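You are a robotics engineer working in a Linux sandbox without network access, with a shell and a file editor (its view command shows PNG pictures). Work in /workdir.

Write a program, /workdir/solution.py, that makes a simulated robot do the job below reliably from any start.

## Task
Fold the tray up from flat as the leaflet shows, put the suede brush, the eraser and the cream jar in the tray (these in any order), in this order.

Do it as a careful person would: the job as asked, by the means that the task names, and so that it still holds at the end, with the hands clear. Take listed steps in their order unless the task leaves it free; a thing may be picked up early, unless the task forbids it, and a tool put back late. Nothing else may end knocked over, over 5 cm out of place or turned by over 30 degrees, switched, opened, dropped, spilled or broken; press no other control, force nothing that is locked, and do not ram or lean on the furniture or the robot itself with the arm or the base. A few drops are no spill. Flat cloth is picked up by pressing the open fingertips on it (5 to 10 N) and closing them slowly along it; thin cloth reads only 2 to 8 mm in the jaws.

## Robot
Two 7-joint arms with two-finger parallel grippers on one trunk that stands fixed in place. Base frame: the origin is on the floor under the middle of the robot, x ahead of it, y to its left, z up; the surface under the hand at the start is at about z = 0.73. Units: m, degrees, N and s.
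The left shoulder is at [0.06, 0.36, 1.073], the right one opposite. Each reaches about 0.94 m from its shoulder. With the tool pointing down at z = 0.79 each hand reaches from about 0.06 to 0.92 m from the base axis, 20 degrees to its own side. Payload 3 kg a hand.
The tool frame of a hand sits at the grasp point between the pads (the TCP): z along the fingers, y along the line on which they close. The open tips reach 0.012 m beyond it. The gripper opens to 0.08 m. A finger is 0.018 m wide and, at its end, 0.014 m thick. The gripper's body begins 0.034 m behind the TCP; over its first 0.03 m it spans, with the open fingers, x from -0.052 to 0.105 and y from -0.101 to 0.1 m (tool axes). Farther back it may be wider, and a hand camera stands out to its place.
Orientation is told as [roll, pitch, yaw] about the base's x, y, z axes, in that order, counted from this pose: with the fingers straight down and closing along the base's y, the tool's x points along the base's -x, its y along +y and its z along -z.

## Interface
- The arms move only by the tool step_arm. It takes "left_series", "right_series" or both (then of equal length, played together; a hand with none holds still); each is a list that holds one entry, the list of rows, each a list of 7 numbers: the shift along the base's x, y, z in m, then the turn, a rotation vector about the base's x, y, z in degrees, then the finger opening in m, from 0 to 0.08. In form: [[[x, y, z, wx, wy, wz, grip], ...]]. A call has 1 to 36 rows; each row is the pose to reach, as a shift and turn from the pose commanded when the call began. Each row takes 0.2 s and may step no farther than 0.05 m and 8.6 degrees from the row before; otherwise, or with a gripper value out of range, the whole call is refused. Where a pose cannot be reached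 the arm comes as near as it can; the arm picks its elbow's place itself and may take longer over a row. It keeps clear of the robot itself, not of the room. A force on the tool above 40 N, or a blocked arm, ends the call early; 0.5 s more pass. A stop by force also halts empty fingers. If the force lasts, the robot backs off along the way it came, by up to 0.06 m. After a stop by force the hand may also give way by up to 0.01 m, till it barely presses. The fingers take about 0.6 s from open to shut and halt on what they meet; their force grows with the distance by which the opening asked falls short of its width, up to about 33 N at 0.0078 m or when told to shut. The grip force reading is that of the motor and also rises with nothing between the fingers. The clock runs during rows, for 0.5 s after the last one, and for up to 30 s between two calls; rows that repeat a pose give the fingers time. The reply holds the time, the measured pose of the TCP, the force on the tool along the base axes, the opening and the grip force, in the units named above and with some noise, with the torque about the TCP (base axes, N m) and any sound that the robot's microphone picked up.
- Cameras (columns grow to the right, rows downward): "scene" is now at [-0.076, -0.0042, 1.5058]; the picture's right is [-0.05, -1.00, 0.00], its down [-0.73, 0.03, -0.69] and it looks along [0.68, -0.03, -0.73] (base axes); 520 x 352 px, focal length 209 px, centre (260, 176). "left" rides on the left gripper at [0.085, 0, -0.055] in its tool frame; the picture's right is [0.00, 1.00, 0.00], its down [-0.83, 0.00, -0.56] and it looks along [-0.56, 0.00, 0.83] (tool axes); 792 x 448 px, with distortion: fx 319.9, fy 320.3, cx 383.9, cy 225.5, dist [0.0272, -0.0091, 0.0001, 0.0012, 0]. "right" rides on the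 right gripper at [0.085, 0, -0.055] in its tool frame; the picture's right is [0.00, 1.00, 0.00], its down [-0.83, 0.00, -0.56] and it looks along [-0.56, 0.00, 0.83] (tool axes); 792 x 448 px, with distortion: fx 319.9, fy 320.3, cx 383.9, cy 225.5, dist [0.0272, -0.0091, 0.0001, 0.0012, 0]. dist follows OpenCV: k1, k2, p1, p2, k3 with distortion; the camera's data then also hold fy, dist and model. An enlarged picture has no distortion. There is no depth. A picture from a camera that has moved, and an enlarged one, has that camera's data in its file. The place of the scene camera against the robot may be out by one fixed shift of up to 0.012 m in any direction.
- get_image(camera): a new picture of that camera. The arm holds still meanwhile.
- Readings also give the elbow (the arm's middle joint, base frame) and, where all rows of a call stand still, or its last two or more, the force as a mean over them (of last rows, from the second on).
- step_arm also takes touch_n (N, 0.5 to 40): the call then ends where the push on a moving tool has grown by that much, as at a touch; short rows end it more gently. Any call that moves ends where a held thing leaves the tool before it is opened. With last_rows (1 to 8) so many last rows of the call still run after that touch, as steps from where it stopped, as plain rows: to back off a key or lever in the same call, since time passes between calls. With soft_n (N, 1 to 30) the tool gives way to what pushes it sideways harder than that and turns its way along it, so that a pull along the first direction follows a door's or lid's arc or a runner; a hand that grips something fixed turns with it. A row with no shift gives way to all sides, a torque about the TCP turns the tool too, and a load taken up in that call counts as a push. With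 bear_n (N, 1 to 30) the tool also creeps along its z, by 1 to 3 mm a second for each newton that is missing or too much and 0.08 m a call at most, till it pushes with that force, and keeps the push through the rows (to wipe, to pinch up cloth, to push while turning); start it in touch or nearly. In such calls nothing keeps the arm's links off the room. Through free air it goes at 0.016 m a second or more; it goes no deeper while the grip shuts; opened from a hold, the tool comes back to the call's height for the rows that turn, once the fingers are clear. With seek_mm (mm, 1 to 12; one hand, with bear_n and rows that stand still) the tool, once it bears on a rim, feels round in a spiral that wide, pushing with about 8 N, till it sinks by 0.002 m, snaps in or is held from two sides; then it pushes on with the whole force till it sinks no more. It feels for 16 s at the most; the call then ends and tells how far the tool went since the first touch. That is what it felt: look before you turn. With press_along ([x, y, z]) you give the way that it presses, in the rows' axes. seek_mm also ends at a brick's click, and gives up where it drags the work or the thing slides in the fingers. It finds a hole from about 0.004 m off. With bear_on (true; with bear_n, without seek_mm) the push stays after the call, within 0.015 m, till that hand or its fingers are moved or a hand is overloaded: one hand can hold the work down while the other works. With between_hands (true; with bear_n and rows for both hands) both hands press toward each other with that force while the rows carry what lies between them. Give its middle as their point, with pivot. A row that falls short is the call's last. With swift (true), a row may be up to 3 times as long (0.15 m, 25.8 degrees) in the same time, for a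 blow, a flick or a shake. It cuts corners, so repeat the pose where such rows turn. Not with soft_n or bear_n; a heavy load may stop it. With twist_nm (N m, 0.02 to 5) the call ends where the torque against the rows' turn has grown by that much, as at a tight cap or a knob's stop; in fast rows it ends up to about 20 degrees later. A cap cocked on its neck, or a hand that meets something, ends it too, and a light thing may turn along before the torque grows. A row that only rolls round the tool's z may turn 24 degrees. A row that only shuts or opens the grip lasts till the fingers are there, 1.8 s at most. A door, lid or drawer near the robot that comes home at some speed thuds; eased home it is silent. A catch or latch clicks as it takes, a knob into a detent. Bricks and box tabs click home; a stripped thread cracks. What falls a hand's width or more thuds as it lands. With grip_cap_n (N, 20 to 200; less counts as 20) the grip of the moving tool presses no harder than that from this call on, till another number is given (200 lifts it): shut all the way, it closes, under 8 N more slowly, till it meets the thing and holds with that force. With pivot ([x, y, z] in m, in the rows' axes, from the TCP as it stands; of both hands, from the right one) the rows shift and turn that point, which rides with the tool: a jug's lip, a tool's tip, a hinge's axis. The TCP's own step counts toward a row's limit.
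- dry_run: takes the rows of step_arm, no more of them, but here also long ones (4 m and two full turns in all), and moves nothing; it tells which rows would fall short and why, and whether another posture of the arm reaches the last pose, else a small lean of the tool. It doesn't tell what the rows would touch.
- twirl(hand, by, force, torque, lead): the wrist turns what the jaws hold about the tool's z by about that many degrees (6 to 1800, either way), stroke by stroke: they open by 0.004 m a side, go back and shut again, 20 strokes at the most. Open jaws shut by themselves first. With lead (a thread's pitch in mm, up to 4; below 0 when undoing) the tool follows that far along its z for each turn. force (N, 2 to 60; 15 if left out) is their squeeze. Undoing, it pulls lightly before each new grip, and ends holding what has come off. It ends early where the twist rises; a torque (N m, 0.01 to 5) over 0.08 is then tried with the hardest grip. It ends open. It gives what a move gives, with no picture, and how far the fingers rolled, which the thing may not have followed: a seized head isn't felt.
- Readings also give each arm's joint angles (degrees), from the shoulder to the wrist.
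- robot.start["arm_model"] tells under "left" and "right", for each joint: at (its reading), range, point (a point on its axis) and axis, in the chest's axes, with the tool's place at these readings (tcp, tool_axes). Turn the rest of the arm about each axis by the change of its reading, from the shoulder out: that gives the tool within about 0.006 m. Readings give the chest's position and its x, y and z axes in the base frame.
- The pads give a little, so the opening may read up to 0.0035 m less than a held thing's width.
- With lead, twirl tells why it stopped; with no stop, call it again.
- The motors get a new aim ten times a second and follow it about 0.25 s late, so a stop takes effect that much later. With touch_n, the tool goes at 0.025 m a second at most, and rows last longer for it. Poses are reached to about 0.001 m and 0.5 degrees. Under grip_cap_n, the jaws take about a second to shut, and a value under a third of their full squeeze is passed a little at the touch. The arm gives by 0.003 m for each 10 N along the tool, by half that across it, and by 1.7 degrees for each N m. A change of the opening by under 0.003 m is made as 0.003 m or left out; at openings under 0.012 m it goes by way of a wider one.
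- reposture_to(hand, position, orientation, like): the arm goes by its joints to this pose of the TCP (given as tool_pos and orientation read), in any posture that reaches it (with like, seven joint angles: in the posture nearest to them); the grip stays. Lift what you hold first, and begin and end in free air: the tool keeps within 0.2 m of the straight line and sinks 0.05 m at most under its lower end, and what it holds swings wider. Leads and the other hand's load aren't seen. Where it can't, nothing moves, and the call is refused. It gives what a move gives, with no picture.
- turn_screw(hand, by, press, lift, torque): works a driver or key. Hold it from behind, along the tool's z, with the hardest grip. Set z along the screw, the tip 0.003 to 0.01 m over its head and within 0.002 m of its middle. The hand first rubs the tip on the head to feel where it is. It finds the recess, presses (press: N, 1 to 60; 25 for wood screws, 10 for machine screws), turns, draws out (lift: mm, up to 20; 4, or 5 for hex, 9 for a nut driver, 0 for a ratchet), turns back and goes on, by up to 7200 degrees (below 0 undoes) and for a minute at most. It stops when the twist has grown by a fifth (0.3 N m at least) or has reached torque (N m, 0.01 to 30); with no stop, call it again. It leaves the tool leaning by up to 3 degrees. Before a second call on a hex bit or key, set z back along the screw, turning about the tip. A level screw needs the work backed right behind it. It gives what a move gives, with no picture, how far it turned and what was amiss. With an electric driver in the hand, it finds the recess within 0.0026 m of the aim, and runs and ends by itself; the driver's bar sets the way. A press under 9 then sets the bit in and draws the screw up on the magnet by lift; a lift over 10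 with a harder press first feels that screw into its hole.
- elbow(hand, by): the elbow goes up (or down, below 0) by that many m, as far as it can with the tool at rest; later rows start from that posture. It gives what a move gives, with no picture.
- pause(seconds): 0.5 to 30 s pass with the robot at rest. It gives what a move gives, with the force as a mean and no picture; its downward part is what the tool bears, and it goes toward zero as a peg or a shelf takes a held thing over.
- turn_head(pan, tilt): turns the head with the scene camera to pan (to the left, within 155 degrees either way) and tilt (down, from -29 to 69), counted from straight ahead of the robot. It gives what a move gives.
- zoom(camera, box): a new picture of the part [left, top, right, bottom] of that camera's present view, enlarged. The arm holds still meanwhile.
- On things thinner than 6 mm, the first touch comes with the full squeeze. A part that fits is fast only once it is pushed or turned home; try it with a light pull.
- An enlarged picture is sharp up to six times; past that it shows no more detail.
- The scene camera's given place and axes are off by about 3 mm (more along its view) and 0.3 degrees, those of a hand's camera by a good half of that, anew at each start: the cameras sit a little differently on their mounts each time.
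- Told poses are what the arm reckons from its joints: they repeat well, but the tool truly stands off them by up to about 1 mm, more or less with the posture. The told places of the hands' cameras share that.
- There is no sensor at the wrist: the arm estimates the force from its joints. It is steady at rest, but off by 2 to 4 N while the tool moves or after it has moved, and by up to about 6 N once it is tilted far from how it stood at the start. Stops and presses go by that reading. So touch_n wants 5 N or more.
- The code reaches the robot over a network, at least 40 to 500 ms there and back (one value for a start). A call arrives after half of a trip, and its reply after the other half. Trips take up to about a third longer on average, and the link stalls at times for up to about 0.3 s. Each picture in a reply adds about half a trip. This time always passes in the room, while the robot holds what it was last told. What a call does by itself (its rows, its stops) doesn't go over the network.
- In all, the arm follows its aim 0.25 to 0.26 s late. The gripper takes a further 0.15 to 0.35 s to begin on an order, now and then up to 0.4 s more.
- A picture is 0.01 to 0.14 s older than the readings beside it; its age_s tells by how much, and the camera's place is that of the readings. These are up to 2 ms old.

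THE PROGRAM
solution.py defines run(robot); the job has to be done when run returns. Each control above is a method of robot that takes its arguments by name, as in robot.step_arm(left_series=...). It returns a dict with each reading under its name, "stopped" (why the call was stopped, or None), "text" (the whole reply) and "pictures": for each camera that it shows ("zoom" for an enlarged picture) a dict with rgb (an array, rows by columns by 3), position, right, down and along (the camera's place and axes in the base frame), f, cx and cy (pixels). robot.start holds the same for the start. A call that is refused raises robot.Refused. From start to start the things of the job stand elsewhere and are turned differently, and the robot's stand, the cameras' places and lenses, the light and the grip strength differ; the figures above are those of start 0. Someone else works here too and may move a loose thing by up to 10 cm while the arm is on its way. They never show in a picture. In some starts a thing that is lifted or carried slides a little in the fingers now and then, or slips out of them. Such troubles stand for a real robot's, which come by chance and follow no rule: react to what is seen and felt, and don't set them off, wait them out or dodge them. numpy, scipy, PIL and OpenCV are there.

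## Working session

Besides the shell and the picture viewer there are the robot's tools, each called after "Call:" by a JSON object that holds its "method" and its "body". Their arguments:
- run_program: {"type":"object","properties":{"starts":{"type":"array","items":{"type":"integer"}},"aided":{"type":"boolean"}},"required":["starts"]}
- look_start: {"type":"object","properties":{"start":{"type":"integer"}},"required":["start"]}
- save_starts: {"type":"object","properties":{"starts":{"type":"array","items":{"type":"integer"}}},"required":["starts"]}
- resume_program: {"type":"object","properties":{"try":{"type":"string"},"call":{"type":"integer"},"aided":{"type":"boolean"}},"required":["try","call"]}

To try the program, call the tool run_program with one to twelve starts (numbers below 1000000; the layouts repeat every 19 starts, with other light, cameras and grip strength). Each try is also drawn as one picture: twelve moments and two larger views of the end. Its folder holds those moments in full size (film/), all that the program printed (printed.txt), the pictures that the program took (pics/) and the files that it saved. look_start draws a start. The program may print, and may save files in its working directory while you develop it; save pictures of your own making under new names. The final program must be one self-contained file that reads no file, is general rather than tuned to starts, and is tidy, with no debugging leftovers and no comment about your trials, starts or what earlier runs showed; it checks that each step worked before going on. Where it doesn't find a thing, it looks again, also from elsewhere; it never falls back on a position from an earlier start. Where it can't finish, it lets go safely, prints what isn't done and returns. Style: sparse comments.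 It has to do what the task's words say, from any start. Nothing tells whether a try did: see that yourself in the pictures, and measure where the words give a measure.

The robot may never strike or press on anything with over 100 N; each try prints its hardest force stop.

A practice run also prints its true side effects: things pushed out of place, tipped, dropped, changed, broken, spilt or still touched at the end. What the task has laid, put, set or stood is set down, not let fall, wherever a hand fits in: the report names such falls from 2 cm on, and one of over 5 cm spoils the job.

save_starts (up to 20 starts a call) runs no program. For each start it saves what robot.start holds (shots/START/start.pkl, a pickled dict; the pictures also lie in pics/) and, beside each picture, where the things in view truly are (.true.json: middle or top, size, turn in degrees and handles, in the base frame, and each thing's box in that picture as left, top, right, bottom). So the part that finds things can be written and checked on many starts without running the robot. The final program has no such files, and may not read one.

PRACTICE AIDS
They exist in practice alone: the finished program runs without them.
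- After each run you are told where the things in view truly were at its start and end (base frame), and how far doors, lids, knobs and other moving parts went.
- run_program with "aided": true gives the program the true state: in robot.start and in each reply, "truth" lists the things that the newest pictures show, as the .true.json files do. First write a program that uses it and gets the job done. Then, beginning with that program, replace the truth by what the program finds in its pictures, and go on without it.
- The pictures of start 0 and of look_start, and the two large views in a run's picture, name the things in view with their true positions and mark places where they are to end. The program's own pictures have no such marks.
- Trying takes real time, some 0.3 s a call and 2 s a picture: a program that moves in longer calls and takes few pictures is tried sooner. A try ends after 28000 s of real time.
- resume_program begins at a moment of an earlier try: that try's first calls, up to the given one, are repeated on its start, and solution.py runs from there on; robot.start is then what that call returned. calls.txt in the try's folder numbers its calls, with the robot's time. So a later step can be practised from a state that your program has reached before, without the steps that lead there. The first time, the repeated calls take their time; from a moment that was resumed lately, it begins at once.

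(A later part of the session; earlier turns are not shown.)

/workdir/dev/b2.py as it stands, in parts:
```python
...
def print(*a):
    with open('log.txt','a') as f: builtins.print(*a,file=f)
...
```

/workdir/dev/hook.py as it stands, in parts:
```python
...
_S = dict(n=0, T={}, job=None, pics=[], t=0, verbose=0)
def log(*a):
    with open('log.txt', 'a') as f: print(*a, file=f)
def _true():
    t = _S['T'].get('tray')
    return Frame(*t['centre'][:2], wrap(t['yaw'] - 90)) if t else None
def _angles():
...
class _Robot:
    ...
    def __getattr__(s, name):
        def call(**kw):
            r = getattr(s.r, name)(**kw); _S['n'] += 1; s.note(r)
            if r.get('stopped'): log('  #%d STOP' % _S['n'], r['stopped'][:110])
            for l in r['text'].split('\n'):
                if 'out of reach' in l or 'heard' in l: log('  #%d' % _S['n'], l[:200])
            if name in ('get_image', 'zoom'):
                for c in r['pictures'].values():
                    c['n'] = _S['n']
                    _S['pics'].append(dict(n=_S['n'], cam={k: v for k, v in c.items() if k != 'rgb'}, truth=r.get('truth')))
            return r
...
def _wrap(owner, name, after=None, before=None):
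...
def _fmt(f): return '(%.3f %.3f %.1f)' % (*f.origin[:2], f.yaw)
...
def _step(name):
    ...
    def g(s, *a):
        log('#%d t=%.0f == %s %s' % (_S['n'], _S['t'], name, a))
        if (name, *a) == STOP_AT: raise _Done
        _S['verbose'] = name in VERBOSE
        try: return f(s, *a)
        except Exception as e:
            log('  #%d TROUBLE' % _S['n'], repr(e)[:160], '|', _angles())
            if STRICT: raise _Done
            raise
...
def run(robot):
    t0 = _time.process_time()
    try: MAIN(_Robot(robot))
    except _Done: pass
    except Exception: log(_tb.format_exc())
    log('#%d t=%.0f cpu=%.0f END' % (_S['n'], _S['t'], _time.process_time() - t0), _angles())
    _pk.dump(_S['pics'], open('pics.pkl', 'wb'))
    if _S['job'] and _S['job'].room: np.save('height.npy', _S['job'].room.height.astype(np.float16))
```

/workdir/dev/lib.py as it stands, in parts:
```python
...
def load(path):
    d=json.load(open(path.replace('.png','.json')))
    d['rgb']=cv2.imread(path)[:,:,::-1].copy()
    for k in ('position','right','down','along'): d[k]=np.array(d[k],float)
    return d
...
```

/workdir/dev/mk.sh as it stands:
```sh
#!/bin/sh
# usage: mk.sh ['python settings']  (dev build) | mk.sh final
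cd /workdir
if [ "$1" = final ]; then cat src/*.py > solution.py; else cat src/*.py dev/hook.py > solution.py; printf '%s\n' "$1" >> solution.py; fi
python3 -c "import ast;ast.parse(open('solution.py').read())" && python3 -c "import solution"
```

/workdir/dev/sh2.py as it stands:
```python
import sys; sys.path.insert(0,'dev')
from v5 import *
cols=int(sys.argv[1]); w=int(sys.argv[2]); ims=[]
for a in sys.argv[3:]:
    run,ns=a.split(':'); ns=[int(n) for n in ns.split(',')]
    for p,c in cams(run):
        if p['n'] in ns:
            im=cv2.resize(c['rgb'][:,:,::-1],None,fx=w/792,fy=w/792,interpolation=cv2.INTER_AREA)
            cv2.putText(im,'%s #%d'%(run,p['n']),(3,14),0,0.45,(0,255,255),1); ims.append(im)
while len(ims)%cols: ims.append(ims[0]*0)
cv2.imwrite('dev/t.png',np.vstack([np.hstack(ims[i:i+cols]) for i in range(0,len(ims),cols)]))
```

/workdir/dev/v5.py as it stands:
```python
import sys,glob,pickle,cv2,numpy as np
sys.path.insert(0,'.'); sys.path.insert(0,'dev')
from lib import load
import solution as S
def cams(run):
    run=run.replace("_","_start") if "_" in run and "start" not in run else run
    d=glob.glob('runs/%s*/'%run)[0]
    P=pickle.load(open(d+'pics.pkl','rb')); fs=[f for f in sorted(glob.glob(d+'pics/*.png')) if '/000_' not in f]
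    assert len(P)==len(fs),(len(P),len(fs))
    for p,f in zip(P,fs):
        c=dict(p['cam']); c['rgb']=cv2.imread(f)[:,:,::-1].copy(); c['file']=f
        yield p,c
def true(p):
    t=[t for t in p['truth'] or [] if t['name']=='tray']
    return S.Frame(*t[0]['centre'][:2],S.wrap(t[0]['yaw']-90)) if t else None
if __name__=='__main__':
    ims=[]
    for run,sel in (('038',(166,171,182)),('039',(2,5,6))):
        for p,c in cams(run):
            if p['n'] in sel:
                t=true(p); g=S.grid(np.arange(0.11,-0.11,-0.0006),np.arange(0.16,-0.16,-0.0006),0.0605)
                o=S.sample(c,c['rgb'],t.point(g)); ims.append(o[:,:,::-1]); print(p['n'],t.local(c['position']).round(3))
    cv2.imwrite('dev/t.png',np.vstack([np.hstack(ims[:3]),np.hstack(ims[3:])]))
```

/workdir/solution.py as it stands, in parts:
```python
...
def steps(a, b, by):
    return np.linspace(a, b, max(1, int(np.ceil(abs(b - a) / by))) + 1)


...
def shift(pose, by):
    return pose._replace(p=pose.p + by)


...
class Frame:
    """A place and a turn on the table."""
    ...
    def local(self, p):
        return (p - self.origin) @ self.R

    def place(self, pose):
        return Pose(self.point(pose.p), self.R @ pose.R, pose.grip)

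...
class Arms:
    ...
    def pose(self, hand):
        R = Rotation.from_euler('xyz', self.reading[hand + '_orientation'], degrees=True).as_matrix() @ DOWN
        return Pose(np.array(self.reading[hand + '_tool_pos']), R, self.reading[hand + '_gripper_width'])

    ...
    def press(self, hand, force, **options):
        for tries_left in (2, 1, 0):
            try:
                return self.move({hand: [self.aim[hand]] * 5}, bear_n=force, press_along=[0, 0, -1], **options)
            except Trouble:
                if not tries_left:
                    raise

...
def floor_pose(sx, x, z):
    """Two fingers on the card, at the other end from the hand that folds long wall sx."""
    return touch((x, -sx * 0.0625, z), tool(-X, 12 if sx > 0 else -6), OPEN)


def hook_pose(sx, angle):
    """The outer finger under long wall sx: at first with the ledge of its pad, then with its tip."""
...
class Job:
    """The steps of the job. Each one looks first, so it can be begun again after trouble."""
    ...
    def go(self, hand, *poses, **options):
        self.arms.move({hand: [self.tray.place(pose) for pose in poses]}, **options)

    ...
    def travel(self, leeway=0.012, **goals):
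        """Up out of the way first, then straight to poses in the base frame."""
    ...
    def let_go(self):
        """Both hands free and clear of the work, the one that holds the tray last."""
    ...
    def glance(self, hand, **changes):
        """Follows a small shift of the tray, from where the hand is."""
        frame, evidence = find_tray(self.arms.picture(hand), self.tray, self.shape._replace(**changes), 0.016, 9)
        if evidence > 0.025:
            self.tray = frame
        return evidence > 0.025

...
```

```bash
cd /workdir && grep -n -B8 -A6 "#108 STOP" runs/042_start17/log.txt | cut -c1-220; grep -E "^ *10[5-9]\b" runs/042_start17/calls.txt | cut -c1-300; ls runs/042_start17 runs/042_start17/film
```

```text
127-    #103 l[-74 132  34] F[ 2 -3  0] w70 | bw=87 fw=90 lbe=89 lfe=91 rbe=-23 rfe=-37 (0.634 0.161 10.0)
128-    #104 l[  3  91 172] F[-1 -1 -1] w80 | bw=87 fw=90 lbe=89 lfe=91 rbe=-23 rfe=-37 (0.633 0.161 10.0)
129-  #105 find r0.12 (0.634 0.161 9.9) q0.076 err [1 0] -0.1 | bw=87 fw=90 lbe=89 lfe=91 rbe=-23 rfe=-37
130-     angle 91.0 amp 0.247 med 0.006
131-     angle 94.0 amp 0.239 med 0.011
132-#105 t=240 == ears (-1,)
133-    #106 r[-72 -61  31] F[ 0 -1  0] w35 | bw=87 fw=90 lbe=89 lfe=91 rbe=-23 rfe=-37 (0.633 0.161 10.0)
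134-    #107 r[-73 -60 134] F[ 1 -1 -1] w35 | bw=87 fw=90 lbe=89 lfe=91 rbe=-23 rfe=-37 (0.633 0.161 10.0)
135:  #108 STOP stopped in row 12 (left hand): the force on the tool passed its limit at 59 N (the readings are from after the
136-  #108 TROUBLE Trouble('stopped in row 12 (left hand): the force on the tool passed its limit at 59 N (the readings are from after the stop) (hand on the other arm); the comma | bw=87 fw=90 lbe=89 lfe=91 rbe=-23 rfe=
137-#108 t=247 == ears (-1,)
138-  #109 STOP stopped in row 4 (left hand): the force on the tool passed its limit at 60 N (the readings are from after the 
139-  #109 TROUBLE Trouble('stopped in row 4 (left hand): the force on the tool passed its limit at 60 N (the readings are from after the stop) (hand on the other arm); the comman | bw=87 fw=90 lbe=89 lfe=91 rbe=-23 rfe=
140-#109 t=249 == ears (-1,)
141-  #110 STOP stopped in row 4 (left hand): the force on the tool passed its limit at 62 N (the readings are from after the 
105 240.7 s get_image
106 242.7 s step_arm
107 244.4 s step_arm
108 247.4 s step_arm
109 248.8 s step_arm
runs/042_start17:
calls.txt
film
film.png
height.npy
log.txt
pics
pics.pkl
printed.txt
solution.py

runs/042_start17/film:
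00_0s.png
01_23s.png
02_34s.png
03_53s.png
04_73s.png
05_92s.png
06_108s.png
07_130s.png
08_157s.png
09_191s.png
10_213s.png
11_252s.png
```

View /workdir/runs/042_start17/film.png

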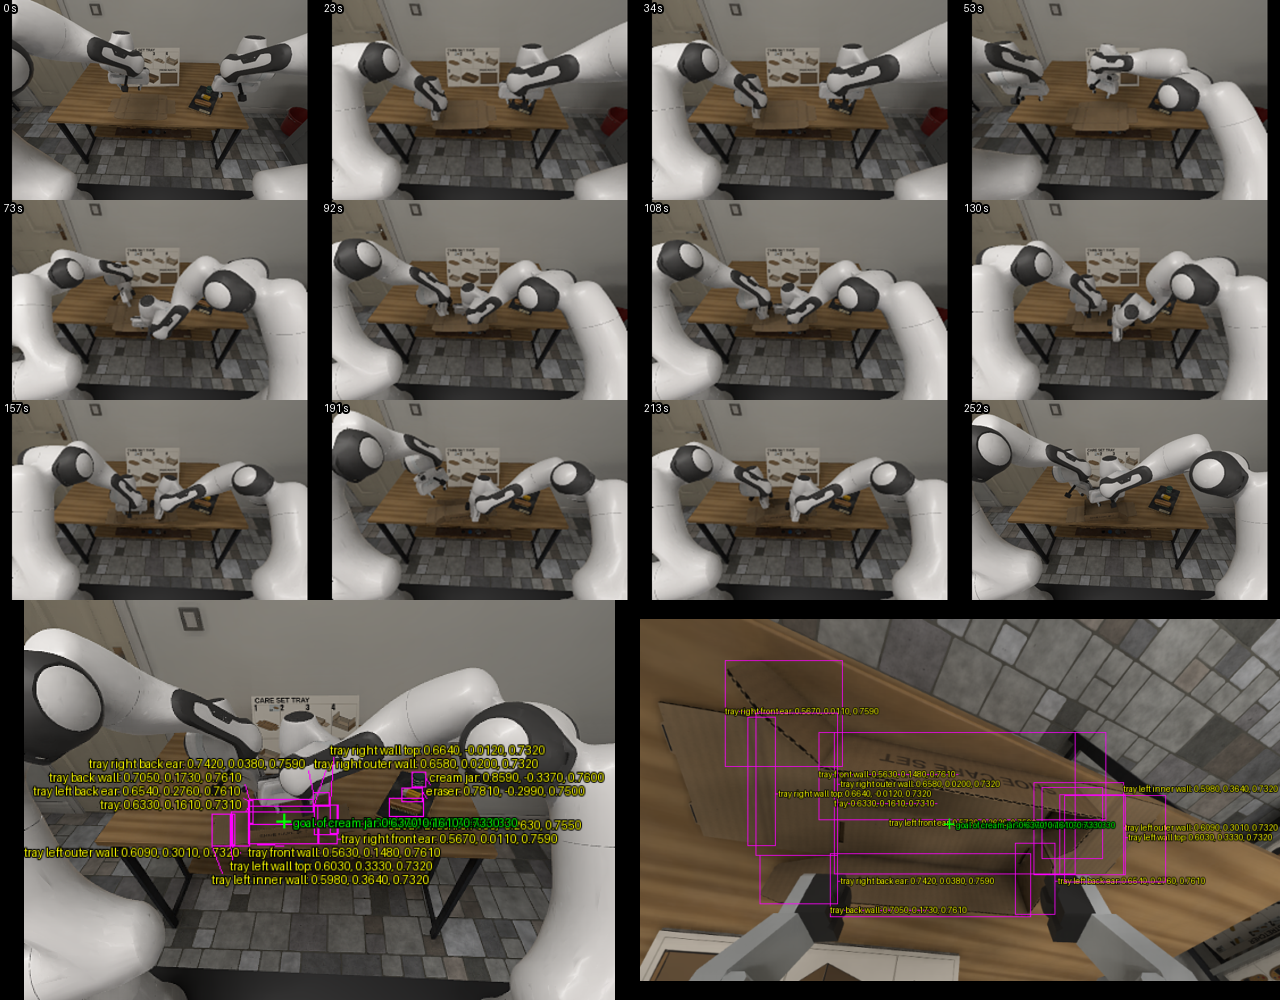

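```bash
cd /workdir && sed -n '/== long_wall (-1/,$p' runs/042_start1/log.txt | head -40 | cut -c1-200; echo; sed -n '/== long_wall (-1/,$p' runs/042_start4/log.txt | head -75 | cut -c1-200
```

```text
#60 t=124 == long_wall (-1,)
    #61 r[ 15 -89 163] F[1 0 0] w80 l[ 48 318 250] F[-1 -2 -2] w80 | bw=94 lbe=-36 rbe=-36 (0.450 0.100 5.0)
  #62 find r0.12 (0.452 0.101 5.5) q0.097 err [2 0] 0.5 | bw=94 lbe=-36 rbe=-36
     angle 94.0 amp 0.384 med 0.006
     angle None amp 0.008 med 0.003
    #63 r[-102  -79   25] F[1 0 3] w80 l[ 4 64 18] F[-2 -2 -1] w80 | bw=94 lbe=-36 rbe=-36 (0.450 0.100 5.0)
    #64 l[ 5 64  4] F[-2 -2  4] w80 | bw=94 lbe=-36 rbe=-36 (0.450 0.100 5.0)
    #65 l[ 5 64  4] F[-8  0 20] w80 | bw=94 lbe=-36 rbe=-36 (0.450 0.100 5.0)
    #66 r[-78 -79  -4] F[1 1 0] w80 | bw=94 lbe=-36 rbe=-36 (0.450 0.100 5.0)
    #68 r[-39 -81  48] F[-4  0  2] w80 | bw=93 fw=84 lbe=-36 rbe=-36 (0.455 0.099 7.0)
  #69 find r0.02 (0.455 0.099 6.6) q0.046 err [0 0] -0.4 | bw=93 fw=84 lbe=-36 rbe=-36
    #70 r[-18 -83  36] F[-3 -1  6] w60 | bw=93 fw=127 lbe=-36 rbe=-36 (0.455 0.099 7.0)
  #71 find r0.02 (0.456 0.099 7.3) q0.065 err [1 0] 0.3 | bw=93 fw=127 lbe=-36 rbe=-36
  #72 STOP stopped in row 9 (left hand): the force on the tool passed its limit at 40 N (the readings are from after the 
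  #72 TROUBLE Trouble('stopped in row 9 (left hand): the force on the tool passed its limit at 40 N (the readings are from after the stop); the commanded pose is now the meas | bw=93 fw=121 lbe=-36 rb
  #73 right hand out of reach, approached as far as the arm can: row 2 (row 2: joint 5, 6 at its end (1 is at the shoulder); short by 0.012 m and 1.0 degrees)
  #74 right hand out of reach, approached as far as the arm can: row 2 (row 2: joint 5, 6 at its end (1 is at the shoulder); short by 0.033 m and 1.0 degrees)
  #75 right hand out of reach, approached as far as the arm can: row 2 (row 2: joint 5, 6 at its end (1 is at the shoulder); short by 0.028 m and 1.0 degrees)
#75 t=160 == long_wall (-1,)
  #76 right hand out of reach, approached as far as the arm can: row 1 (row 1: joint 5, 6 at its end (1 is at the shoulder); short by 0.012 m and 1.0 degrees)
  #76 TROUBLE Trouble('a pose is out of reach') | bw=93 fw=73 lbe=-36 rbe=-36
  #77 right hand out of reach, approached as far as the arm can: row 2 (row 2: joint 5, 6 at its end (1 is at the shoulder); short by 0.034 m and 1.0 degrees)
  #78 right hand out of reach, approached as far as the arm can: row 2 (row 2: joint 5, 6 at its end (1 is at the shoulder); short by 0.023 m and 1.0 degrees)
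  #79 right hand out of reach, approached as far as the arm can: row 2 (row 2: joint 5, 6 at its end (1 is at the shoulder); short by 0.019 m and 1.0 degrees)
#79 t=165 == long_wall (-1,)
  #80 right hand out of reach, approached as far as the arm can: row 2 (row 2: joint 5, 6 at its end (1 is at the shoulder); short by 0.004 m and 4.0 degrees)
  #80 TROUBLE Trouble('a pose is out of reach') | bw=93 fw=73 lbe=-36 rbe=-36
    #81 l[-10  62 138] F[-1 -1 -1] w80 | bw=93 fw=73 lbe=-36 rbe=-36 (0.477 0.105 15.0)
#81 t=168 == long_wall (-1,)
  #82 right hand out of reach, approached as far as the arm can: row 2 (row 2: joint 5, 6 at its end (1 is at the shoulder); short by 0.004 m and 4.0 degrees)
  #82 TROUBLE Trouble('a pose is out of reach') | bw=93 fw=73 lbe=-36 rbe=-36
#82 t=169 cpu=5 END bw=93 fw=73 lbe=-36 rbe=-36

#59 t=111 == long_wall (-1,)
    #60 r[ 16 -89 162] F[-1 -1  0] w80 l[ 90 316 250] F[ 0 -1  1] w80 | bw=92 lbe=-31 rbe=-31 (0.403 0.219 4.0)
  #61 find r0.12 (0.403 0.219 4.1) q0.095 err [0 0] 0.1 | bw=92 lbe=-31 rbe=-31
     angle 91.5 amp 0.335 med 0.010
     angle None amp 0.009 med 0.005
    #62 r[-105  -79   25] F[ 1 -1 -1] w80 l[ 4 63 18] F[-1  1  0] w80 | bw=92 lbe=-31 rbe=-31 (0.403 0.219 4.0)
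    #63 l[ 3 62  4] F[0 0 4] w80 | bw=92 lbe=-31 rbe=-31 (0.403 0.220 4.0)
    #64 l[ 3 62  4] F[-5  1 22] w80 | bw=92 lbe=-31 rbe=-31 (0.403 0.220 4.0)
    #65 r[-80 -81  -5] F[ 0 -1  1] w80 | bw=92 lbe=-31 rbe=-31 (0.403 0.220 4.0)
    #67 r[-39 -83  48] F[-4 -2  2] w80 | bw=92 fw=84 lbe=-31 rbe=-31 (0.407 0.219 5.0)
  #68 find r0.02 (0.407 0.218 5.2) q0.049 err [ 0 -1] 0.2 | bw=92 fw=84 lbe=-31 rbe=-31
  #69 STOP stopped in row 14 (left hand): the force on the tool passed its limit at 41 N (the readings are from after the
  #69 TROUBLE Trouble('stopped in row 14 (left hand): the force on the tool passed its limit at 41 N (the readings are from after the stop); the commanded pose is now the mea | bw=91 fw=62 lbe=-31 rbe
    #70 r[-71 -86 138] F[-1 -1 -1] w65 | bw=91 fw=55 lbe=-31 rbe=-31 (0.441 0.233 14.0)
    #71 l[-24  56 137] F[ 1  0 -2] w80 | bw=91 fw=55 lbe=-31 rbe=-31 (0.441 0.233 14.0)
#71 t=141 == long_wall (-1,)
    #72 r[-35 -98 164] F[-2  0 -1] w80 l[102 289 250] F[-1  0  1] w80 | bw=91 fw=55 lbe=-31 rbe=-31 (0.441 0.233 14.0)
  #73 find r0.12 (0.441 0.233 14.6) q0.094 err [0 0] 0.6 | bw=91 fw=55 lbe=-31 rbe=-31
    #74 r[ 16 -90 253] F[-1 -2  1] w80 l[101 290 250] F[-1  0  1] w80 | bw=91 fw=55 lbe=-31 rbe=-31 (0.441 0.233 14.0)
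  #75 find r0.20 (0.441 0.233 14.7) q0.074 err [0 0] 0.7 | bw=91 fw=55 lbe=-31 rbe=-31
    #76 r[ 16 -90 164] F[ 0 -1  0] w80 l[101 290 250] F[-1  0  2] w80 | bw=91 fw=55 lbe=-31 rbe=-31 (0.441 0.233 14.0)
  #77 find r0.12 (0.442 0.233 14.7) q0.094 err [1 0] 0.7 | bw=91 fw=55 lbe=-31 rbe=-31
     angle 92.0 amp 0.261 med 0.009
     angle None amp 0.016 med 0.006
  spot (0.400 0.240 -0.1) edge (0.330 0.000 -0.1)
    #78 l[ 11 142  50] F[0 0 2] w80 | bw=91 fw=55 lbe=-31 rbe=-31 (0.441 0.233 14.0)
  #79 find r0.02 (0.442 0.235 14.3) q0.054 err [2 2] 0.3 | bw=91 fw=55 lbe=-31 rbe=-31
    #80 l[ 14 144   9] F[2 0 6] w80 | bw=90 fw=55 lbe=-29 rbe=-31 (0.441 0.233 14.0)
    #81 l[ 16 145   7] F[ 3  2 14] w80 | bw=88 fw=55 lbe=-28 rbe=-31 (0.441 0.233 14.0)
    #82 l[ 16 145   8] F[ 3  2 10] w80 | bw=88 fw=55 lbe=-28 rbe=-31 (0.441 0.232 14.0)
    #83 l[ 19 179   4] F[-1  3  8] w80 | bw=80 fw=53 lbe=-24 rbe=-27 (0.427 0.203 11.0)
    #84 l[ 19 178  35] F[ 0 -1  0] w80 | bw=80 fw=53 lbe=-24 rbe=-27 (0.427 0.203 11.0)
    #85 l[ 12 128 164] F[1 1 0] w80 r[ -11 -287  250] F[-1 -1 -1] w80 | bw=80 fw=53 lbe=-24 rbe=-27 (0.427 0.203 11.0)
  #86 find r0.12 (0.429 0.203 10.9) q0.087 err [2 0] -0.1 | bw=80 fw=53 lbe=-24 rbe=-27
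    #87 l[ 16  90 254] F[-1 -1  0] w80 r[ -11 -286  250] F[ 0 -1  0] w80 | bw=80 fw=53 lbe=-24 rbe=-27 (0.427 0.203 11.0)
  #88 find r0.20 (0.428 0.203 10.9) q0.079 err [1 0] -0.1 | bw=80 fw=53 lbe=-24 rbe=-27
    #89 l[ 16  90 163] F[-1  0  1] w80 r[ -11 -286  250] F[0 0 1] w80 | bw=80 fw=53 lbe=-24 rbe=-27 (0.427 0.203 11.0)
  #90 find r0.12 (0.428 0.203 11.0) q0.089 err [1 0] -0.0 | bw=80 fw=53 lbe=-24 rbe=-27
     angle 80.0 amp 0.392 med 0.007
     angle None amp 0.012 med 0.005
    #91 l[ 13 143  50] F[0 2 3] w80 | bw=80 fw=53 lbe=-24 rbe=-27 (0.427 0.203 11.0)
  #92 find r0.02 (0.429 0.205 10.9) q0.052 err [2 2] -0.1 | bw=80 fw=53 lbe=-24 rbe=-27
    #93 l[ 14 144   8] F[1 0 1] w80 | bw=80 fw=53 lbe=-24 rbe=-27 (0.427 0.203 11.0)
    #94 l[ 16 144   6] F[0 0 6] w80 | bw=79 fw=53 lbe=-23 rbe=-27 (0.427 0.203 11.0)
    #95 l[ 16 144   5] F[0 1 9] w80 | bw=79 fw=53 lbe=-23 rbe=-27 (0.427 0.203 11.0)
    #96 l[ 21 176   3] F[-1 -6 10] w80 | bw=80 fw=53 lbe=-24 rbe=-26 (0.406 0.207 5.0)
    #97 l[ 21 176  35] F[-1 -2  0] w80 | bw=80 fw=53 lbe=-24 rbe=-26 (0.406 0.207 5.0)
    #98 l[ 20 121 164] F[ 1  2 -1] w80 r[  40 -292  250] F[0 0 0] w80 | bw=80 fw=53 lbe=-24 rbe=-26 (0.406 0.207 5.0)
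  #99 find r0.12 (0.408 0.208 5.5) q0.088 err [2 1] 0.5 | bw=80 fw=53 lbe=-24 rbe=-26
    #100 l[ 16  91 254] F[ 0 -2 -1] w80 r[  39 -292  250] F[ 0 -1  0] w80 | bw=80 fw=53 lbe=-24 rbe=-26 (0.406 0.207 5.0)
  #101 find r0.20 (0.408 0.208 5.5) q0.076 err [2 0] 0.5 | bw=80 fw=53 lbe=-24 rbe=-26
    #102 l[ 16  91 164] F[0 1 0] w80 r[  40 -292  250] F[ 0  0 -1] w80 | bw=80 fw=53 lbe=-24 rbe=-26 (0.406 0.207 5.0)
  #103 find r0.12 (0.407 0.208 5.6) q0.084 err [1 1] 0.6 | bw=80 fw=53 lbe=-24 rbe=-26
     angle 79.5 amp 0.391 med 0.007
     angle None amp 0.023 med 0.005
    #104 l[ 13 144  50] F[1 0 2] w80 | bw=80 fw=53 lbe=-24 rbe=-26 (0.406 0.207 5.0)
  #105 find r0.02 (0.407 0.209 5.5) q0.053 err [2 2] 0.5 | bw=80 fw=53 lbe=-24 rbe=-26
    #106 l[ 13 144   8] F[0 0 1] w80 | bw=80 fw=53 lbe=-24 rbe=-26 (0.406 0.207 5.0)
    #107 l[ 14 144   6] F[2 0 9] w80 | bw=80 fw=53 lbe=-24 rbe=-26 (0.406 0.207 5.0)
    #108 l[ 14 144   6] F[ 1  1 10] w80 | bw=80 fw=53 lbe=-24 rbe=-26 (0.406 0.207 5.0)
    #109 l[ 19 167   4] F[-2 -6 11] w80 | bw=79 fw=53 lbe=-22 rbe=-26 (0.404 0.215 3.0)
    #110 l[ 18 169  35] F[ 0  0 -1] w80 | bw=79 fw=53 lbe=-24 rbe=-25 (0.404 0.215 3.0)
    #111 l[ 16 114 163] F[ 1  0 -1] w80 r[  51 -298  250] F[0 0 0] w80 | bw=79 fw=53 lbe=-24 rbe=-25 (0.404 0.215 3.0)
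  #112 find r0.12 (0.406 0.215 3.2) q0.087 err [2 0] 0.2 | bw=79 fw=53 lbe=-24 rbe=-25
     angle 78.5 amp 0.190 med 0.008
     angle 50.0 amp 0.387 med 0.005
    #113 l[ 13 143  50] F[0 0 0] w80 | bw=79 fw=53 lbe=-24 rbe=-25 (0.404 0.215 3.0)
  #114 find r0.02 (0.405 0.216 3.2) q0.053 err [1 1] 0.2 | bw=79 fw=53 lbe=-24 rbe=-25
    #115 l[ 12 144   8] F[0 0 3] w80 | bw=79 fw=53 lbe=-24 rbe=-26 (0.404 0.215 3.0)
    #116 l[ 14 143   6] F[-2  0 11] w80 | bw=79 fw=53 lbe=-23 rbe=-26 (0.404 0.215 3.0)
    #117 l[ 14 143   6] F[ 0  1 10] w80 | bw=79 fw=53 lbe=-23 rbe=-26 (0.404 0.215 3.0)
    #118 l[ 17 164   4] F[-1 -5 10] w80 | bw=79 fw=53 lbe=-23 rbe=-26 (0.405 0.218 3.0)
    #119 l[ 16 166  34] F[-1  0  0] w80 | bw=79 fw=53 lbe=-24 rbe=-26 (0.405 0.218 3.0)
    #120 l[ 15 112 164] F[1 0 0] w80 r[  50 -301  250] F[1 1 1] w80 | bw=79 fw=53 lbe=-24 rbe=-26 (0.405 0.218 3.0)
  #121 find r0.12 (0.406 0.218 3.0) q0.083 err [1 0] -0.0 | bw=79 fw=53 lbe=-24 rbe=-26
```

```bash
cd /workdir && python3 - <<'E'
import pickle,glob
f=sorted(glob.glob('shots/*/start.pkl'))[0]
s=pickle.load(open(f,'rb'))
for h in ('left','right'):
    m=s['arm_model'][h]
    print(h, m.keys() if isinstance(m,dict) else type(m))
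    for j in m['joints']: print(j)
    print({k:v for k,v in m.items() if k!='joints'})
print([k for k in s])
E
cat >> dev/hook.py <<'E'
E
python3 dev/sh2.py 2 792 042_4:77,112
```

```text
left dict_keys(['at', 'range', 'point', 'axis', 'slides', 'tcp', 'tool_axes'])Traceback (most recent call last):
  File "<stdin>", line 7, in <module>
KeyError: 'joints'
```

View /workdir/dev/t.png

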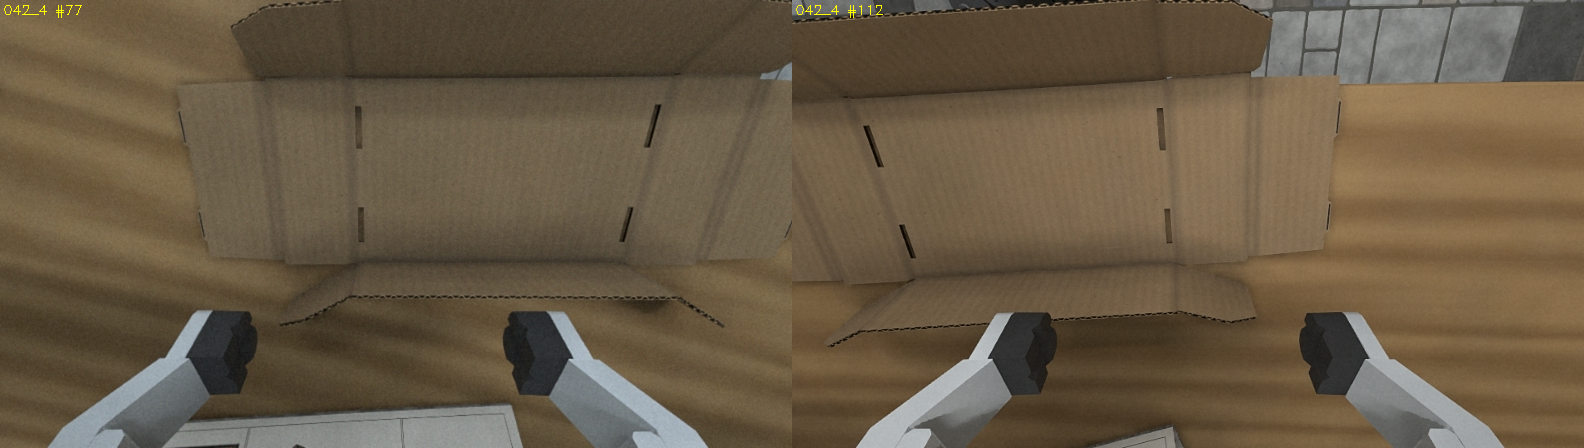

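```bash
cd /workdir && python3 - <<'E'
import pickle,glob
import numpy as np
np.set_printoptions(precision=3,suppress=True)
f=sorted(glob.glob('shots/*/start.pkl'))[0]
s=pickle.load(open(f,'rb'))
for h in ('left','right'):
    m=s['arm_model'][h]
    for k,v in m.items(): print(h,k,np.array(v).tolist())
print([k for k in s])
E
python3 - <<'E'
import re
p='/workdir/dev/hook.py'
s=open(p).read()
s=s.replace("""            if r.get('stopped'): log(""","""            if 'left_joint angles' in r: _S.setdefault('J', []).append((_S['n'], _S.get('step'), {h: (r[h + '_joint angles'], r[h + '_tool_pos'], r[h + '_orientation'], r[h + '_wrist_force'], r[h + '_elbow']) for h in ('left', 'right')}))
            if r.get('stopped'): log(""")
s=s.replace("""        _S['verbose'] = name in VERBOSE""","""        _S['verbose'] = name in VERBOSE; _S['step'] = (name, *a)""")
s=s.replace("""    _pk.dump(_S['pics'], open('pics.pkl', 'wb'))""","""    _pk.dump(_S['pics'], open('pics.pkl', 'wb')); _pk.dump(_S.get('J'), open('joints.pkl', 'wb'))""")
s=s.replace("r['stopped'][:110])","r['stopped'].replace('(the readings are from after the stop)', '').replace('; the commanded pose is now the measured one', '').replace('the force on the tool passed its limit at', 'FORCE'))")
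open(p,'w').write(s)
E
```

```text
left at [6.22, 4.05, 5.28, 121.45, -0.47, 54.59, 11.83]
left range [[-164.0, 164.0], [-99.0, 99.0], [-164.0, 164.0], [6.0, 174.0], [-164.0, 164.0], [-33.0, 179.0], [-209.0, 119.0]]
left point [[0.06, 0.36, 0.0], [0.06, 0.36, 0.0], [0.0822, 0.3576, 0.3152], [0.1628, 0.3412, 0.3094], [0.516, 0.2684, 0.1537], [0.516, 0.2684, 0.1537], [0.602, 0.2505, 0.0466]]
left axis [[0.0, 0.0, -1.0], [0.1084, 0.9941, 0.0], [-0.0702, 0.0076, -0.9975], [0.1991, 0.98, -0.0065], [-0.7972, 0.1658, 0.5805], [0.2038, 0.979, 0.0002], [0.0012, -0.0004, 1.0]]
left slides [False, False, False, False, False, False, False]
left tcp [0.6019, 0.2505, -0.0534]
left tool_axes [[-1.0, -0.0012, 0.0012], [-0.0012, 1.0, 0.0004], [-0.0012, 0.0004, -1.0]]
right at [5.35, 6.41, 1.94, 120.53, -0.28, 53.08, 7.4]
right range [[-164.0, 164.0], [-99.0, 99.0], [-164.0, 164.0], [6.0, 174.0], [-164.0, 164.0], [-33.0, 179.0], [-209.0, 119.0]]
right point [[0.06, -0.36, 0.0], [0.06, -0.36, 0.0], [0.0951, -0.3567, 0.314], [0.1764, -0.3463, 0.3048], [0.53, -0.3005, 0.1401], [0.53, -0.3005, 0.1401], [0.6173, -0.2891, 0.0331]]
right axis [[0.0, 0.0, 1.0], [-0.0932, 0.9957, 0.0], [0.1111, 0.0104, 0.9938], [-0.1266, 0.9919, 0.0038], [0.7927, 0.1035, -0.6008], [-0.1295, 0.9916, -0.0001], [-0.0001, -0.0001, -1.0]]
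right slides [False, False, False, False, False, False, False]
right tcp [0.6172, -0.2891, -0.0669]
right tool_axes [[-1.0, -0.0008, 0.0001], [-0.0008, 1.0, -0.0001], [-0.0001, -0.0001, -1.0]]
['stopped', 'text', 'time', 'left_tool_pos', 'left_orientation', 'left_wrist_force', 'left_wrist_torque', 'left_gripper_width', 'left_grasp_force', 'left_joint angles', 'left_elbow', 'right_tool_pos', 'right_orientation', 'right_wrist_force', 'right_wrist_torque', 'right_gripper_width', 'right_grasp_force', 'right_joint angles', 'right_elbow', 'chest position', 'chest axes', 'head pan, tilt', 'pictures', 'arm_model']
```

```bash
cd /workdir && cat > dev/x1.py <<'E'
def x1(robot):
    job = Job(robot); a = job.arms
    job.tray = Frame(0.452, 0.101, 5.5); job.walls[1] = 94
    def show(tag):
        r = a.reading
        log(tag, '#%d' % _S['n'], 'L', np.round(r['left_wrist_force']).astype(int), np.round(r['left_wrist_torque'], 1), np.round(job.tray.local(a.pose('left').p) * 1000, 1), 'R', np.round(r['right_wrist_force']).astype(int), np.round(r['right_joint angles']).astype(int), np.round(r['right_elbow'], 2), _angles(), _fmt(_true()))
    _wrap(Arms, 'note', lambda r, s, reply: show(''))
    sx = -1; hook, holder = 'right', 'left'
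    ready = [shift(hook_pose(sx, 0), (sx * out, 0, -0.006)) for out in (0.025, 0)]
    job.travel(**{hook: job.tray.place(shift(ready[0], 0.03 * Z)), holder: job.tray.place(floor_pose(sx, 0.003, 0.018))})
    job.go(holder, floor_pose(sx, 0.003, 0.003), step=0.003)
    a.press(holder, 20, bear_on=True)
    job.go(hook, *ready, step=0.01)
    for b in steps(10, 150, 10):
        job.go(hook, *[hook_pose(sx, angle) for angle in steps(b - 8, b, 2)], step=0.008)
        if b in (90, 130): job.glance(hook, walls={**job.walls, sx: 45})
    job.go(hook, *[hook_pose(sx, angle) for angle in (135, 120, 105, 90, 80)], step=0.01)
    job.let_go()
E
sed -i 's/cat src\/\*.py dev\/hook.py > solution.py; printf/cat src\/*.py dev\/hook.py $2 > solution.py; printf/' dev/mk.sh && sh dev/mk.sh "MAIN=x1" dev/x1.py
```

```text
(no output)
```

Call:
{"method": "resume_program", "body": {"try": "042_start1", "call": 62, "aided": true}}

```text
start 1: the program ran to its end; ended at 172 s after 24 calls; force stops 0; side effects: none; picture: runs/043_start1/film.png
truly, at the start (base frame, m): tray middle [0.545, 0.108, 0.731], turned -70.0 degrees; suede brush middle [0.53, -0.305, 0.755], turned -120.0 degrees; tray inside top [0.549, 0.109, 0.733], turned -70.0 degrees; eraser middle [0.596, -0.35, 0.75], turned -131.0 degrees; cream jar middle [0.668, -0.399, 0.76], turned -124.0 degrees; tray back wall middle [0.639, 0.143, 0.731], turned to 0.0 degrees (shut 90.0, open 0.0); tray left outer wall middle [0.496, 0.242, 0.731], turned to 0.0 degrees (shut 90.0, open 0.0); tray left back ear middle [0.589, 0.276, 0.731], turned to 0.0 degrees (shut 90.0, open 0.0); tray left wall top middle [0.484, 0.272, 0.731], turned to 0.0 degrees (shut 90.0, open 0.0); small black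 work board middle [0.592, -0.347, 0.735], turned -124.0 degrees; tray front wall middle [0.45, 0.073, 0.731], turned to 0.0 degrees (shut 90.0, open 0.0); tray left inner wall middle [0.473, 0.302, 0.731], turned to 0.0 degrees (shut 90.0, open 0.0); tray left front ear middle [0.403, 0.207, 0.731], turned to 0.0 degrees (shut 90.0, open 0.0); tray leaflet middle [0.837, 0.098, 0.863], turned -93.0 degrees; tray right outer wall middle [0.594, -0.026, 0.731], turned to 0.0 degrees (shut 90.0, open 0.0); tray right back ear middle [0.687, 0.009, 0.731], turned to 0.0 degrees (shut 90.0, open 0.0)
truly, at the end (base frame, m): tray middle [0.457, 0.099, 0.732], turned -82.0 degrees; suede brush middle [0.53, -0.305, 0.755], turned -120.0 degrees; tray inside top [0.461, 0.099, 0.733], turned -82.0 degrees; eraser middle [0.596, -0.35, 0.75], turned -131.0 degrees; cream jar middle [0.668, -0.399, 0.76], turned -124.0 degrees; tray right front ear middle [0.398, -0.053, 0.758], turned to -4.9 degrees (shut 90.0, open 0.0); tray back wall middle [0.526, 0.108, 0.761], turned to 93.3 degrees (shut 90.0, open 0.0); tray front wall middle [0.381, 0.088, 0.76], turned to 79.8 degrees (shut 90.0, open 0.0); tray left back ear middle [0.526, 0.246, 0.76], turned to -36.3 degrees (shut 90.0, open 0.0); tray left front ear middle [0.359, 0.229, 0.758], turned to -4.9 degrees (shut 90.0, open 0.0); tray left outer wall middle [0.437, 0.24, 0.732], turned to -0.0 degrees (shut 90.0, open 0.0); tray right outer wall middle [0.476, -0.042, 0.731], turned to 0.0 degrees (shut 90.0, open 0.0); tray right wall top middle [0.481, -0.074, 0.731], turned to 0.0 degrees (shut 90.0, open 0.0); tray left wall top middle [0.433, 0.272, 0.732], turned to 0.2 degrees (shut 90.0, open 0.0); tray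 right back ear middle [0.563, -0.023, 0.76], turned to -36.3 degrees (shut 90.0, open 0.0); tray right inner wall middle [0.485, -0.106, 0.731], turned to -0.0 degrees (shut 90.0, open 0.0)
truly, parts that move: tray back wall turns from 90 (shut) to 0 (open) degrees: 0 at the start, 0 to 157.7 on the way, 93.3 at the end; tray left outer wall turns from 90 (shut) to 0 (open) degrees: 0 at the start, 0 to 0.3 on the way, -0 at the end; tray left back ear turns from 90 (shut) to 0 (open) degrees: 0 at the start, -68 to 0 on the way, -36.3 at the end; tray left wall top turns from 90 (shut) to 0 (open) degrees: 0 at the start, 0 to 0.2 on the way, 0.2 at the end; tray front wall turns from 90 (shut) to 0 (open) degrees: 0 at the start, -0.8 to 142.8 on the way, 79.8 at the end; tray left inner wall turns from 90 (shut) to 0 (open) degrees: 0 at the start, 0 to 0 on the way, -0 at the end; tray left front ear turns from 90 (shut) to 0 (open) degrees: 0 at the start, -16.8 to 0 on the way, -4.9 at the end; tray right outer wall turns from 90 (shut) to 0 (open) degrees: 0 at the start, 0 to 1 on the way, 0 at the end
```

```bash
cd /workdir && cat $(ls -d runs/*/ | tail -1)log.txt | cut -c1-220
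```

```text
 #1 L [-1 -2  0] [ 0.2 -0.1  0.1] [ 4.  62.3 29.3] R [ 1 -1  0] [  16   31   28  135 -142   18   78] [ 0.26 -0.26  1.31] bw=94 lbe=-36 rbe=-36 (0.450 0.100 5.0)
 #2 L [ 0 -2  4] [ 0.3 -0.   0.1] [ 4.7 62.5 16.1] R [1 0 1] [  16   30   28  135 -142   17   78] [ 0.26 -0.26  1.31] bw=94 lbe=-36 rbe=-36 (0.450 0.100 5.0)
 #3 L [-7  1 21] [ 0.4 -0.1  0.1] [ 4.7 62.4 15.8] R [1 0 1] [  16   30   28  135 -142   17   78] [ 0.26 -0.26  1.31] bw=94 lbe=-36 rbe=-36 (0.450 0.100 5.0)
 #4 L [-6  1 18] [ 0.4 -0.   0.1] [ 4.8 62.4 15.9] R [ 2 -1  2] [  15   38   27  130 -144   18   76] [ 0.29 -0.26  1.28] bw=94 lbe=-36 rbe=-36 (0.450 0.100 5.0)
 #5 L [-5  1 22] [ 0.4 -0.1  0.1] [ 5.  62.3 15.8] R [ 2 -2 -4] [  15   35   27  131 -143   17   75] [ 0.28 -0.26  1.29] bw=94 fw=11 lbe=-36 rbe=-36 (0.451 0.100 6.0)
 #6 L [-5  2 21] [ 0.2 -0.2  0.2] [ 5.3 62.  16.2] R [ 0 -4 -5] [  15   34   27  131 -142   16   75] [ 0.28 -0.26  1.3 ] bw=94 fw=19 lbe=-36 rbe=-36 (0.451 0.100 6.0)
 #7 L [-4  1 21] [ 0.2 -0.2  0.3] [ 5.7 61.9 16.3] R [-1 -2 -4] [  15   32   26  131 -141   15   74] [ 0.27 -0.26  1.3 ] bw=94 fw=28 lbe=-36 rbe=-36 (0.452 0.100 6.0)
 #8 L [-3  1 20] [ 0.2 -0.2  0.3] [ 5.7 61.7 16.1] R [ 0 -2 -7] [  15   31   26  131 -140   14   73] [ 0.27 -0.26  1.3 ] bw=94 fw=39 lbe=-36 rbe=-36 (0.452 0.100 6.0)
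 #9 L [-3  0 21] [ 0.5 -0.2  0.4] [ 6.2 61.4 16. ] R [ 0  0 -6] [  17   30   24  130 -139   12   73] [ 0.27 -0.26  1.31] bw=94 fw=48 lbe=-36 rbe=-36 (0.453 0.100 6.0)
 #10 L [-3  0 20] [ 0.4 -0.2  0.5] [ 6.3 61.3 15.8] R [-2 -3 -3] [  17   30   23  129 -138   10   71] [ 0.26 -0.26  1.31] bw=94 fw=57 lbe=-36 rbe=-36 (0.453 0.099 6.0)
 #11 L [-2 -2 18] [ 0.4 -0.2  0.7] [ 6.8 60.7 15.8] R [-3 -1 -2] [  19   30   18  127 -132    2   65] [ 0.27 -0.26  1.31] bw=93 fw=65 lbe=-36 rbe=-36 (0.455 0.099 7.0)
 #12 L [-2 -4 19] [ 0.4 -0.2  0.7] [ 6.8 60.7 15.8] R [-5 -2  2] [  42   34  -10  120 -118  -19   59] [ 0.25 -0.21  1.29] bw=93 fw=75 lbe=-36 rbe=-36 (0.455 0.099 7.0)
 #13 L [-2  0 19] [ 0.4 -0.2  0.6] [ 7.1 60.7 15.8] R [-4  0  1] [  42   42  -11  106 -133  -33   79] [ 0.27 -0.19  1.25] bw=93 fw=84 lbe=-36 rbe=-36 (0.455 0.099 7.0)
  #14 find r0.02 (0.455 0.100 6.5) q0.048 err [0 1] -0.5 | bw=93 fw=84 lbe=-36 rbe=-36
 #15 L [-1  0 19] [ 0.4 -0.2  0.6] [ 5.4 62.1 15.8] R [-4  1  4] [  39   43   -7  102 -139  -33   84] [ 0.28 -0.19  1.25] bw=93 fw=97 lbe=-36 rbe=-36 (0.455 0.099 7.0)
 #16 L [-3 -2 22] [ 0.4 -0.2  0.7] [ 5.5 62.1 15.8] R [-3 -3  6] [  38   44   -6  100 -141  -33   85] [ 0.29 -0.2   1.24] bw=93 fw=108 lbe=-36 rbe=-36 (0.455 0.099 7.0)
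 #17 L [-2 -3 19] [ 0.4 -0.2  0.7] [ 5.6 62.1 15.8] R [-2 -1  5] [  37   45   -5   99 -142  -33   86] [ 0.29 -0.2   1.24] bw=93 fw=119 lbe=-36 rbe=-36 (0.455 0.099 7.0)
 #18 L [-2 -3 20] [ 0.4 -0.2  0.7] [ 5.6 62.1 15.8] R [-2  0  6] [  36   46   -5   99 -142  -33   85] [ 0.29 -0.2   1.23] bw=93 fw=129 lbe=-36 rbe=-36 (0.455 0.099 7.0)
  #19 find r0.02 (0.455 0.100 7.0) q0.066 err [0 1] 0.0 | bw=93 fw=129 lbe=-36 rbe=-36
 #20 L [-2 -2 19] [ 0.4 -0.2  0.7] [ 5.8 62.2 15.8] R [-4 -2  8] [  34   47   -2   96 -146  -34   88] [ 0.3  -0.2   1.23] bw=93 fw=137 lbe=-36 lfe=-4 rbe=-36 rfe=-4 (0.455 0.099 7.0)
 #21 L [-1 -2 19] [ 0.4 -0.2  0.6] [ 5.9 62.2 15.8] R [-3 -1 15] [  35   48   -2   95 -146  -34   87] [ 0.3  -0.2   1.22] bw=93 fw=143 lbe=-36 lfe=-17 rbe=-36 rfe=-17 (0.455 0.099 7.0)
 #22 L [-3 -2 22] [ 0.4 -0.2  0.7] [ 5.9 62.2 15.8] R [1 2 0] [  34   35    2  114 -144  -17   83] [ 0.26 -0.22  1.29] bw=93 fw=81 lbe=-36 lfe=-5 rbe=-36 rfe=-5 (0.455 0.099 7.0)
 #23 L [ 0 -1 -1] [ 0.2 -0.2  0. ] [  2.8  63.5 141.8] R [3 1 0] [  34   35    2  114 -144  -18   83] [ 0.27 -0.22  1.29] bw=93 fw=80 lbe=-36 lfe=-5 rbe=-36 rfe=-5 (0.455 0.099 7.0)
 #24 L [-2 -2  0] [ 0.3 -0.3 -0. ] [  2.9  63.4 141.7] R [2 2 1] [  45   26  -10  114 -146  -28   90] [ 0.22 -0.22  1.32] bw=93 fw=80 lbe=-36 lfe=-5 rbe=-36 rfe=-5 (0.457 0.099 8.0)
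#24 t=172 cpu=1 END bw=93 fw=80 lbe=-36 lfe=-5 rbe=-36 rfe=-5
```

```bash
cd /workdir && cat > dev/x1.py <<'E'
def x1(robot):
    job = Job(robot); a = job.arms
    job.tray = Frame(0.407, 0.218, 5.2); job.walls[1] = 92
    def show(tag):
        r = a.reading
        log(tag, '#%d' % _S['n'], 'L', np.round(r['left_wrist_force']).astype(int), np.round(r['left_joint angles']).astype(int), np.round(job.tray.local(a.pose('left').p) * 1000, 1), 'R', np.round(r['right_wrist_force']).astype(int), np.round(r['right_joint angles']).astype(int), np.round(r['right_elbow'], 2), _angles(), _fmt(_true() or job.tray))
        if r['stopped']: log(r['text'])
    _wrap(Arms, 'note', lambda r, s, reply: show(''))
    show('')
    sx = -1; hook, holder = 'right', 'left'
    for lo, hi in ((92, 130), (132, 150)):
        job.go(hook, *[hook_pose(sx, angle) for angle in steps(lo, hi, 2)], step=0.008)
E
sh dev/mk.sh "MAIN=x1" dev/x1.py
```

```text
(no output)
```

Call:
{"method": "resume_program", "body": {"try": "042_start4", "call": 68, "aided": true}}

```text
start 4: the program ran to its end; ended at 142 s after 2 calls; force stops 0; side effects: care tray is still touched; care tray back is still touched; care tray right side is still touched; picture: runs/044_start4/film.png
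truly, at the start (base frame, m): tray middle [0.501, 0.215, 0.731], turned 78.0 degrees; suede brush middle [0.506, -0.241, 0.755], turned -106.0 degrees; tray inside top [0.497, 0.216, 0.733], turned 78.0 degrees; eraser middle [0.581, -0.268, 0.75], turned -117.0 degrees; cream jar middle [0.663, -0.298, 0.76], turned -110.0 degrees; tray front wall middle [0.6, 0.195, 0.731], turned to 0.0 degrees (shut 90.0, open 0.0); tray leaflet middle [0.808, 0.157, 0.863], turned -72.0 degrees; tray left front ear middle [0.569, 0.056, 0.731], turned to 0.0 degrees (shut 90.0, open 0.0); tray right front ear middle [0.628, 0.334, 0.731], turned to 0.0 degrees (shut 90.0, open 0.0); tray left outer wall middle [0.472, 0.076, 0.731], turned to 0.0 degrees (shut 90.0, open 0.0); tray right outer wall middle [0.531, 0.355, 0.731], turned to 0.0 degrees (shut 90.0, open 0.0); tray left wall top middle [0.465, 0.044, 0.731], turned to 0.0 degrees (shut 90.0, open 0.0); small black work board middle [0.576, -0.266, 0.735], turned -110.0 degrees; tray back wall middle [0.403, 0.236, 0.731], turned to 0.0 degrees (shut 90.0, open 0.0); tray right wall top middle [0.537, 0.387, 0.731], turned to 0.0 degrees (shut 90.0, open 0.0); tray left inner wall middle [0.459, 0.013, 0.731], turned to 0.0 degrees (shut 90.0, open 0.0)
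truly, at the end (base frame, m): tray middle [0.409, 0.219, 0.731], turned 96.0 degrees; suede brush middle [0.506, -0.241, 0.755], turned -106.0 degrees; tray inside top [0.405, 0.218, 0.733], turned 96.0 degrees; eraser middle [0.581, -0.268, 0.75], turned -117.0 degrees; cream jar middle [0.663, -0.298, 0.76], turned -110.0 degrees; tray left outer wall middle [0.425, 0.077, 0.731], turned to 0.0 degrees (shut 90.0, open 0.0); tray left back ear middle [0.371, 0.073, 0.755], turned to -16.0 degrees (shut 90.0, open 0.0); tray back wall middle [0.361, 0.213, 0.749], turned to 142.5 degrees (shut 90.0, open 0.0); tray right outer wall middle [0.393, 0.36, 0.731], turned to 0.0 degrees (shut 90.0, open 0.0); tray front wall middle [0.48, 0.227, 0.761], turned to 91.6 degrees (shut 90.0, open 0.0); tray left wall top middle [0.429, 0.045, 0.731], turned to 0.0 degrees (shut 90.0, open 0.0); tray right back ear middle [0.339, 0.353, 0.755], turned to -16.0 degrees (shut 90.0, open 0.0); tray left front ear middle [0.512, 0.092, 0.76], turned to -30.8 degrees (shut 90.0, open 0.0); tray right wall top middle [0.39, 0.393, 0.732], turned to 0.1 degrees (shut 90.0, open 0.0); tray right front ear middle [0.481, 0.365, 0.76], turned to -30.9 degrees (shut 90.0, open 0.0); tray left inner wall middle [0.433, 0.013, 0.732], turned to -0.0 degrees (shut 90.0, open 0.0)
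truly, parts that move: tray front wall turns from 90 (shut) to 0 (open) degrees: 0 at the start, 0 to 155.1 on the way, 91.6 at the end; tray left front ear turns from 90 (shut) to 0 (open) degrees: 0 at the start, -59.5 to 0 on the way, -30.8 at the end; tray right front ear turns from 90 (shut) to 0 (open) degrees: 0 at the start, -59.5 to 0 on the way, -30.9 at the end; tray left outer wall turns from 90 (shut) to 0 (open) degrees: 0 at the start, 0 to 1.2 on the way, 0 at the end; tray right outer wall turns from 90 (shut) to 0 (open) degrees: 0 at the start, 0 to 0.3 on the way, 0 at the end; tray left wall top turns from 90 (shut) to 0 (open) degrees: 0 at the start, 0 to 0 on the way, 0 at the end; tray back wall turns from 90 (shut) to 0 (open) degrees: 0 at the start, -0.8 to 142.5 on the way, 142.5 at the end; tray right wall top turns from 90 (shut) to 0 (open) degrees: 0 at the start, 0 to 0.1 on the way, 0.1 at the end
```

```bash
cd /workdir && cat $(ls -d runs/*/ | tail -1)log.txt | cut -c1-250
```

```text
 #0 L [ 0 -1 19] [-20  24  22 154 -42  12  48] [ 4.2 63.3 15.7] R [-4 -2  2] [ 10  43  39 124 -49  14  -8] [ 0.31 -0.26  1.26] bw=92 fw=84 lbe=-31 rbe=-31 (0.407 0.219 5.0)
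 #1 L [ 0  1 19] [-20  24  21 154 -43  12  47] [ 4.1 63.8 15.7] R [-3  0  6] [ 10  46  38 120 -49  15 -12] [ 0.32 -0.26  1.24] bw=92 fw=128 lbe=-31 rbe=-31 (0.409 0.219 6.0)
 #2 L [-1  1 23] [-20  24  21 154 -43  12  48] [ 4.1 63.8 15.7] R [-6 -4 16] [  9  48  38 119 -49  16 -14] [ 0.33 -0.26  1.24] bw=92 fw=142 lbe=-31 lfe=-16 rbe=-31 rfe=-16 (0.409 0.219 6.0)
#2 t=142 cpu=0 END bw=92 fw=142 lbe=-31 lfe=-16 rbe=-31 rfe=-16
```

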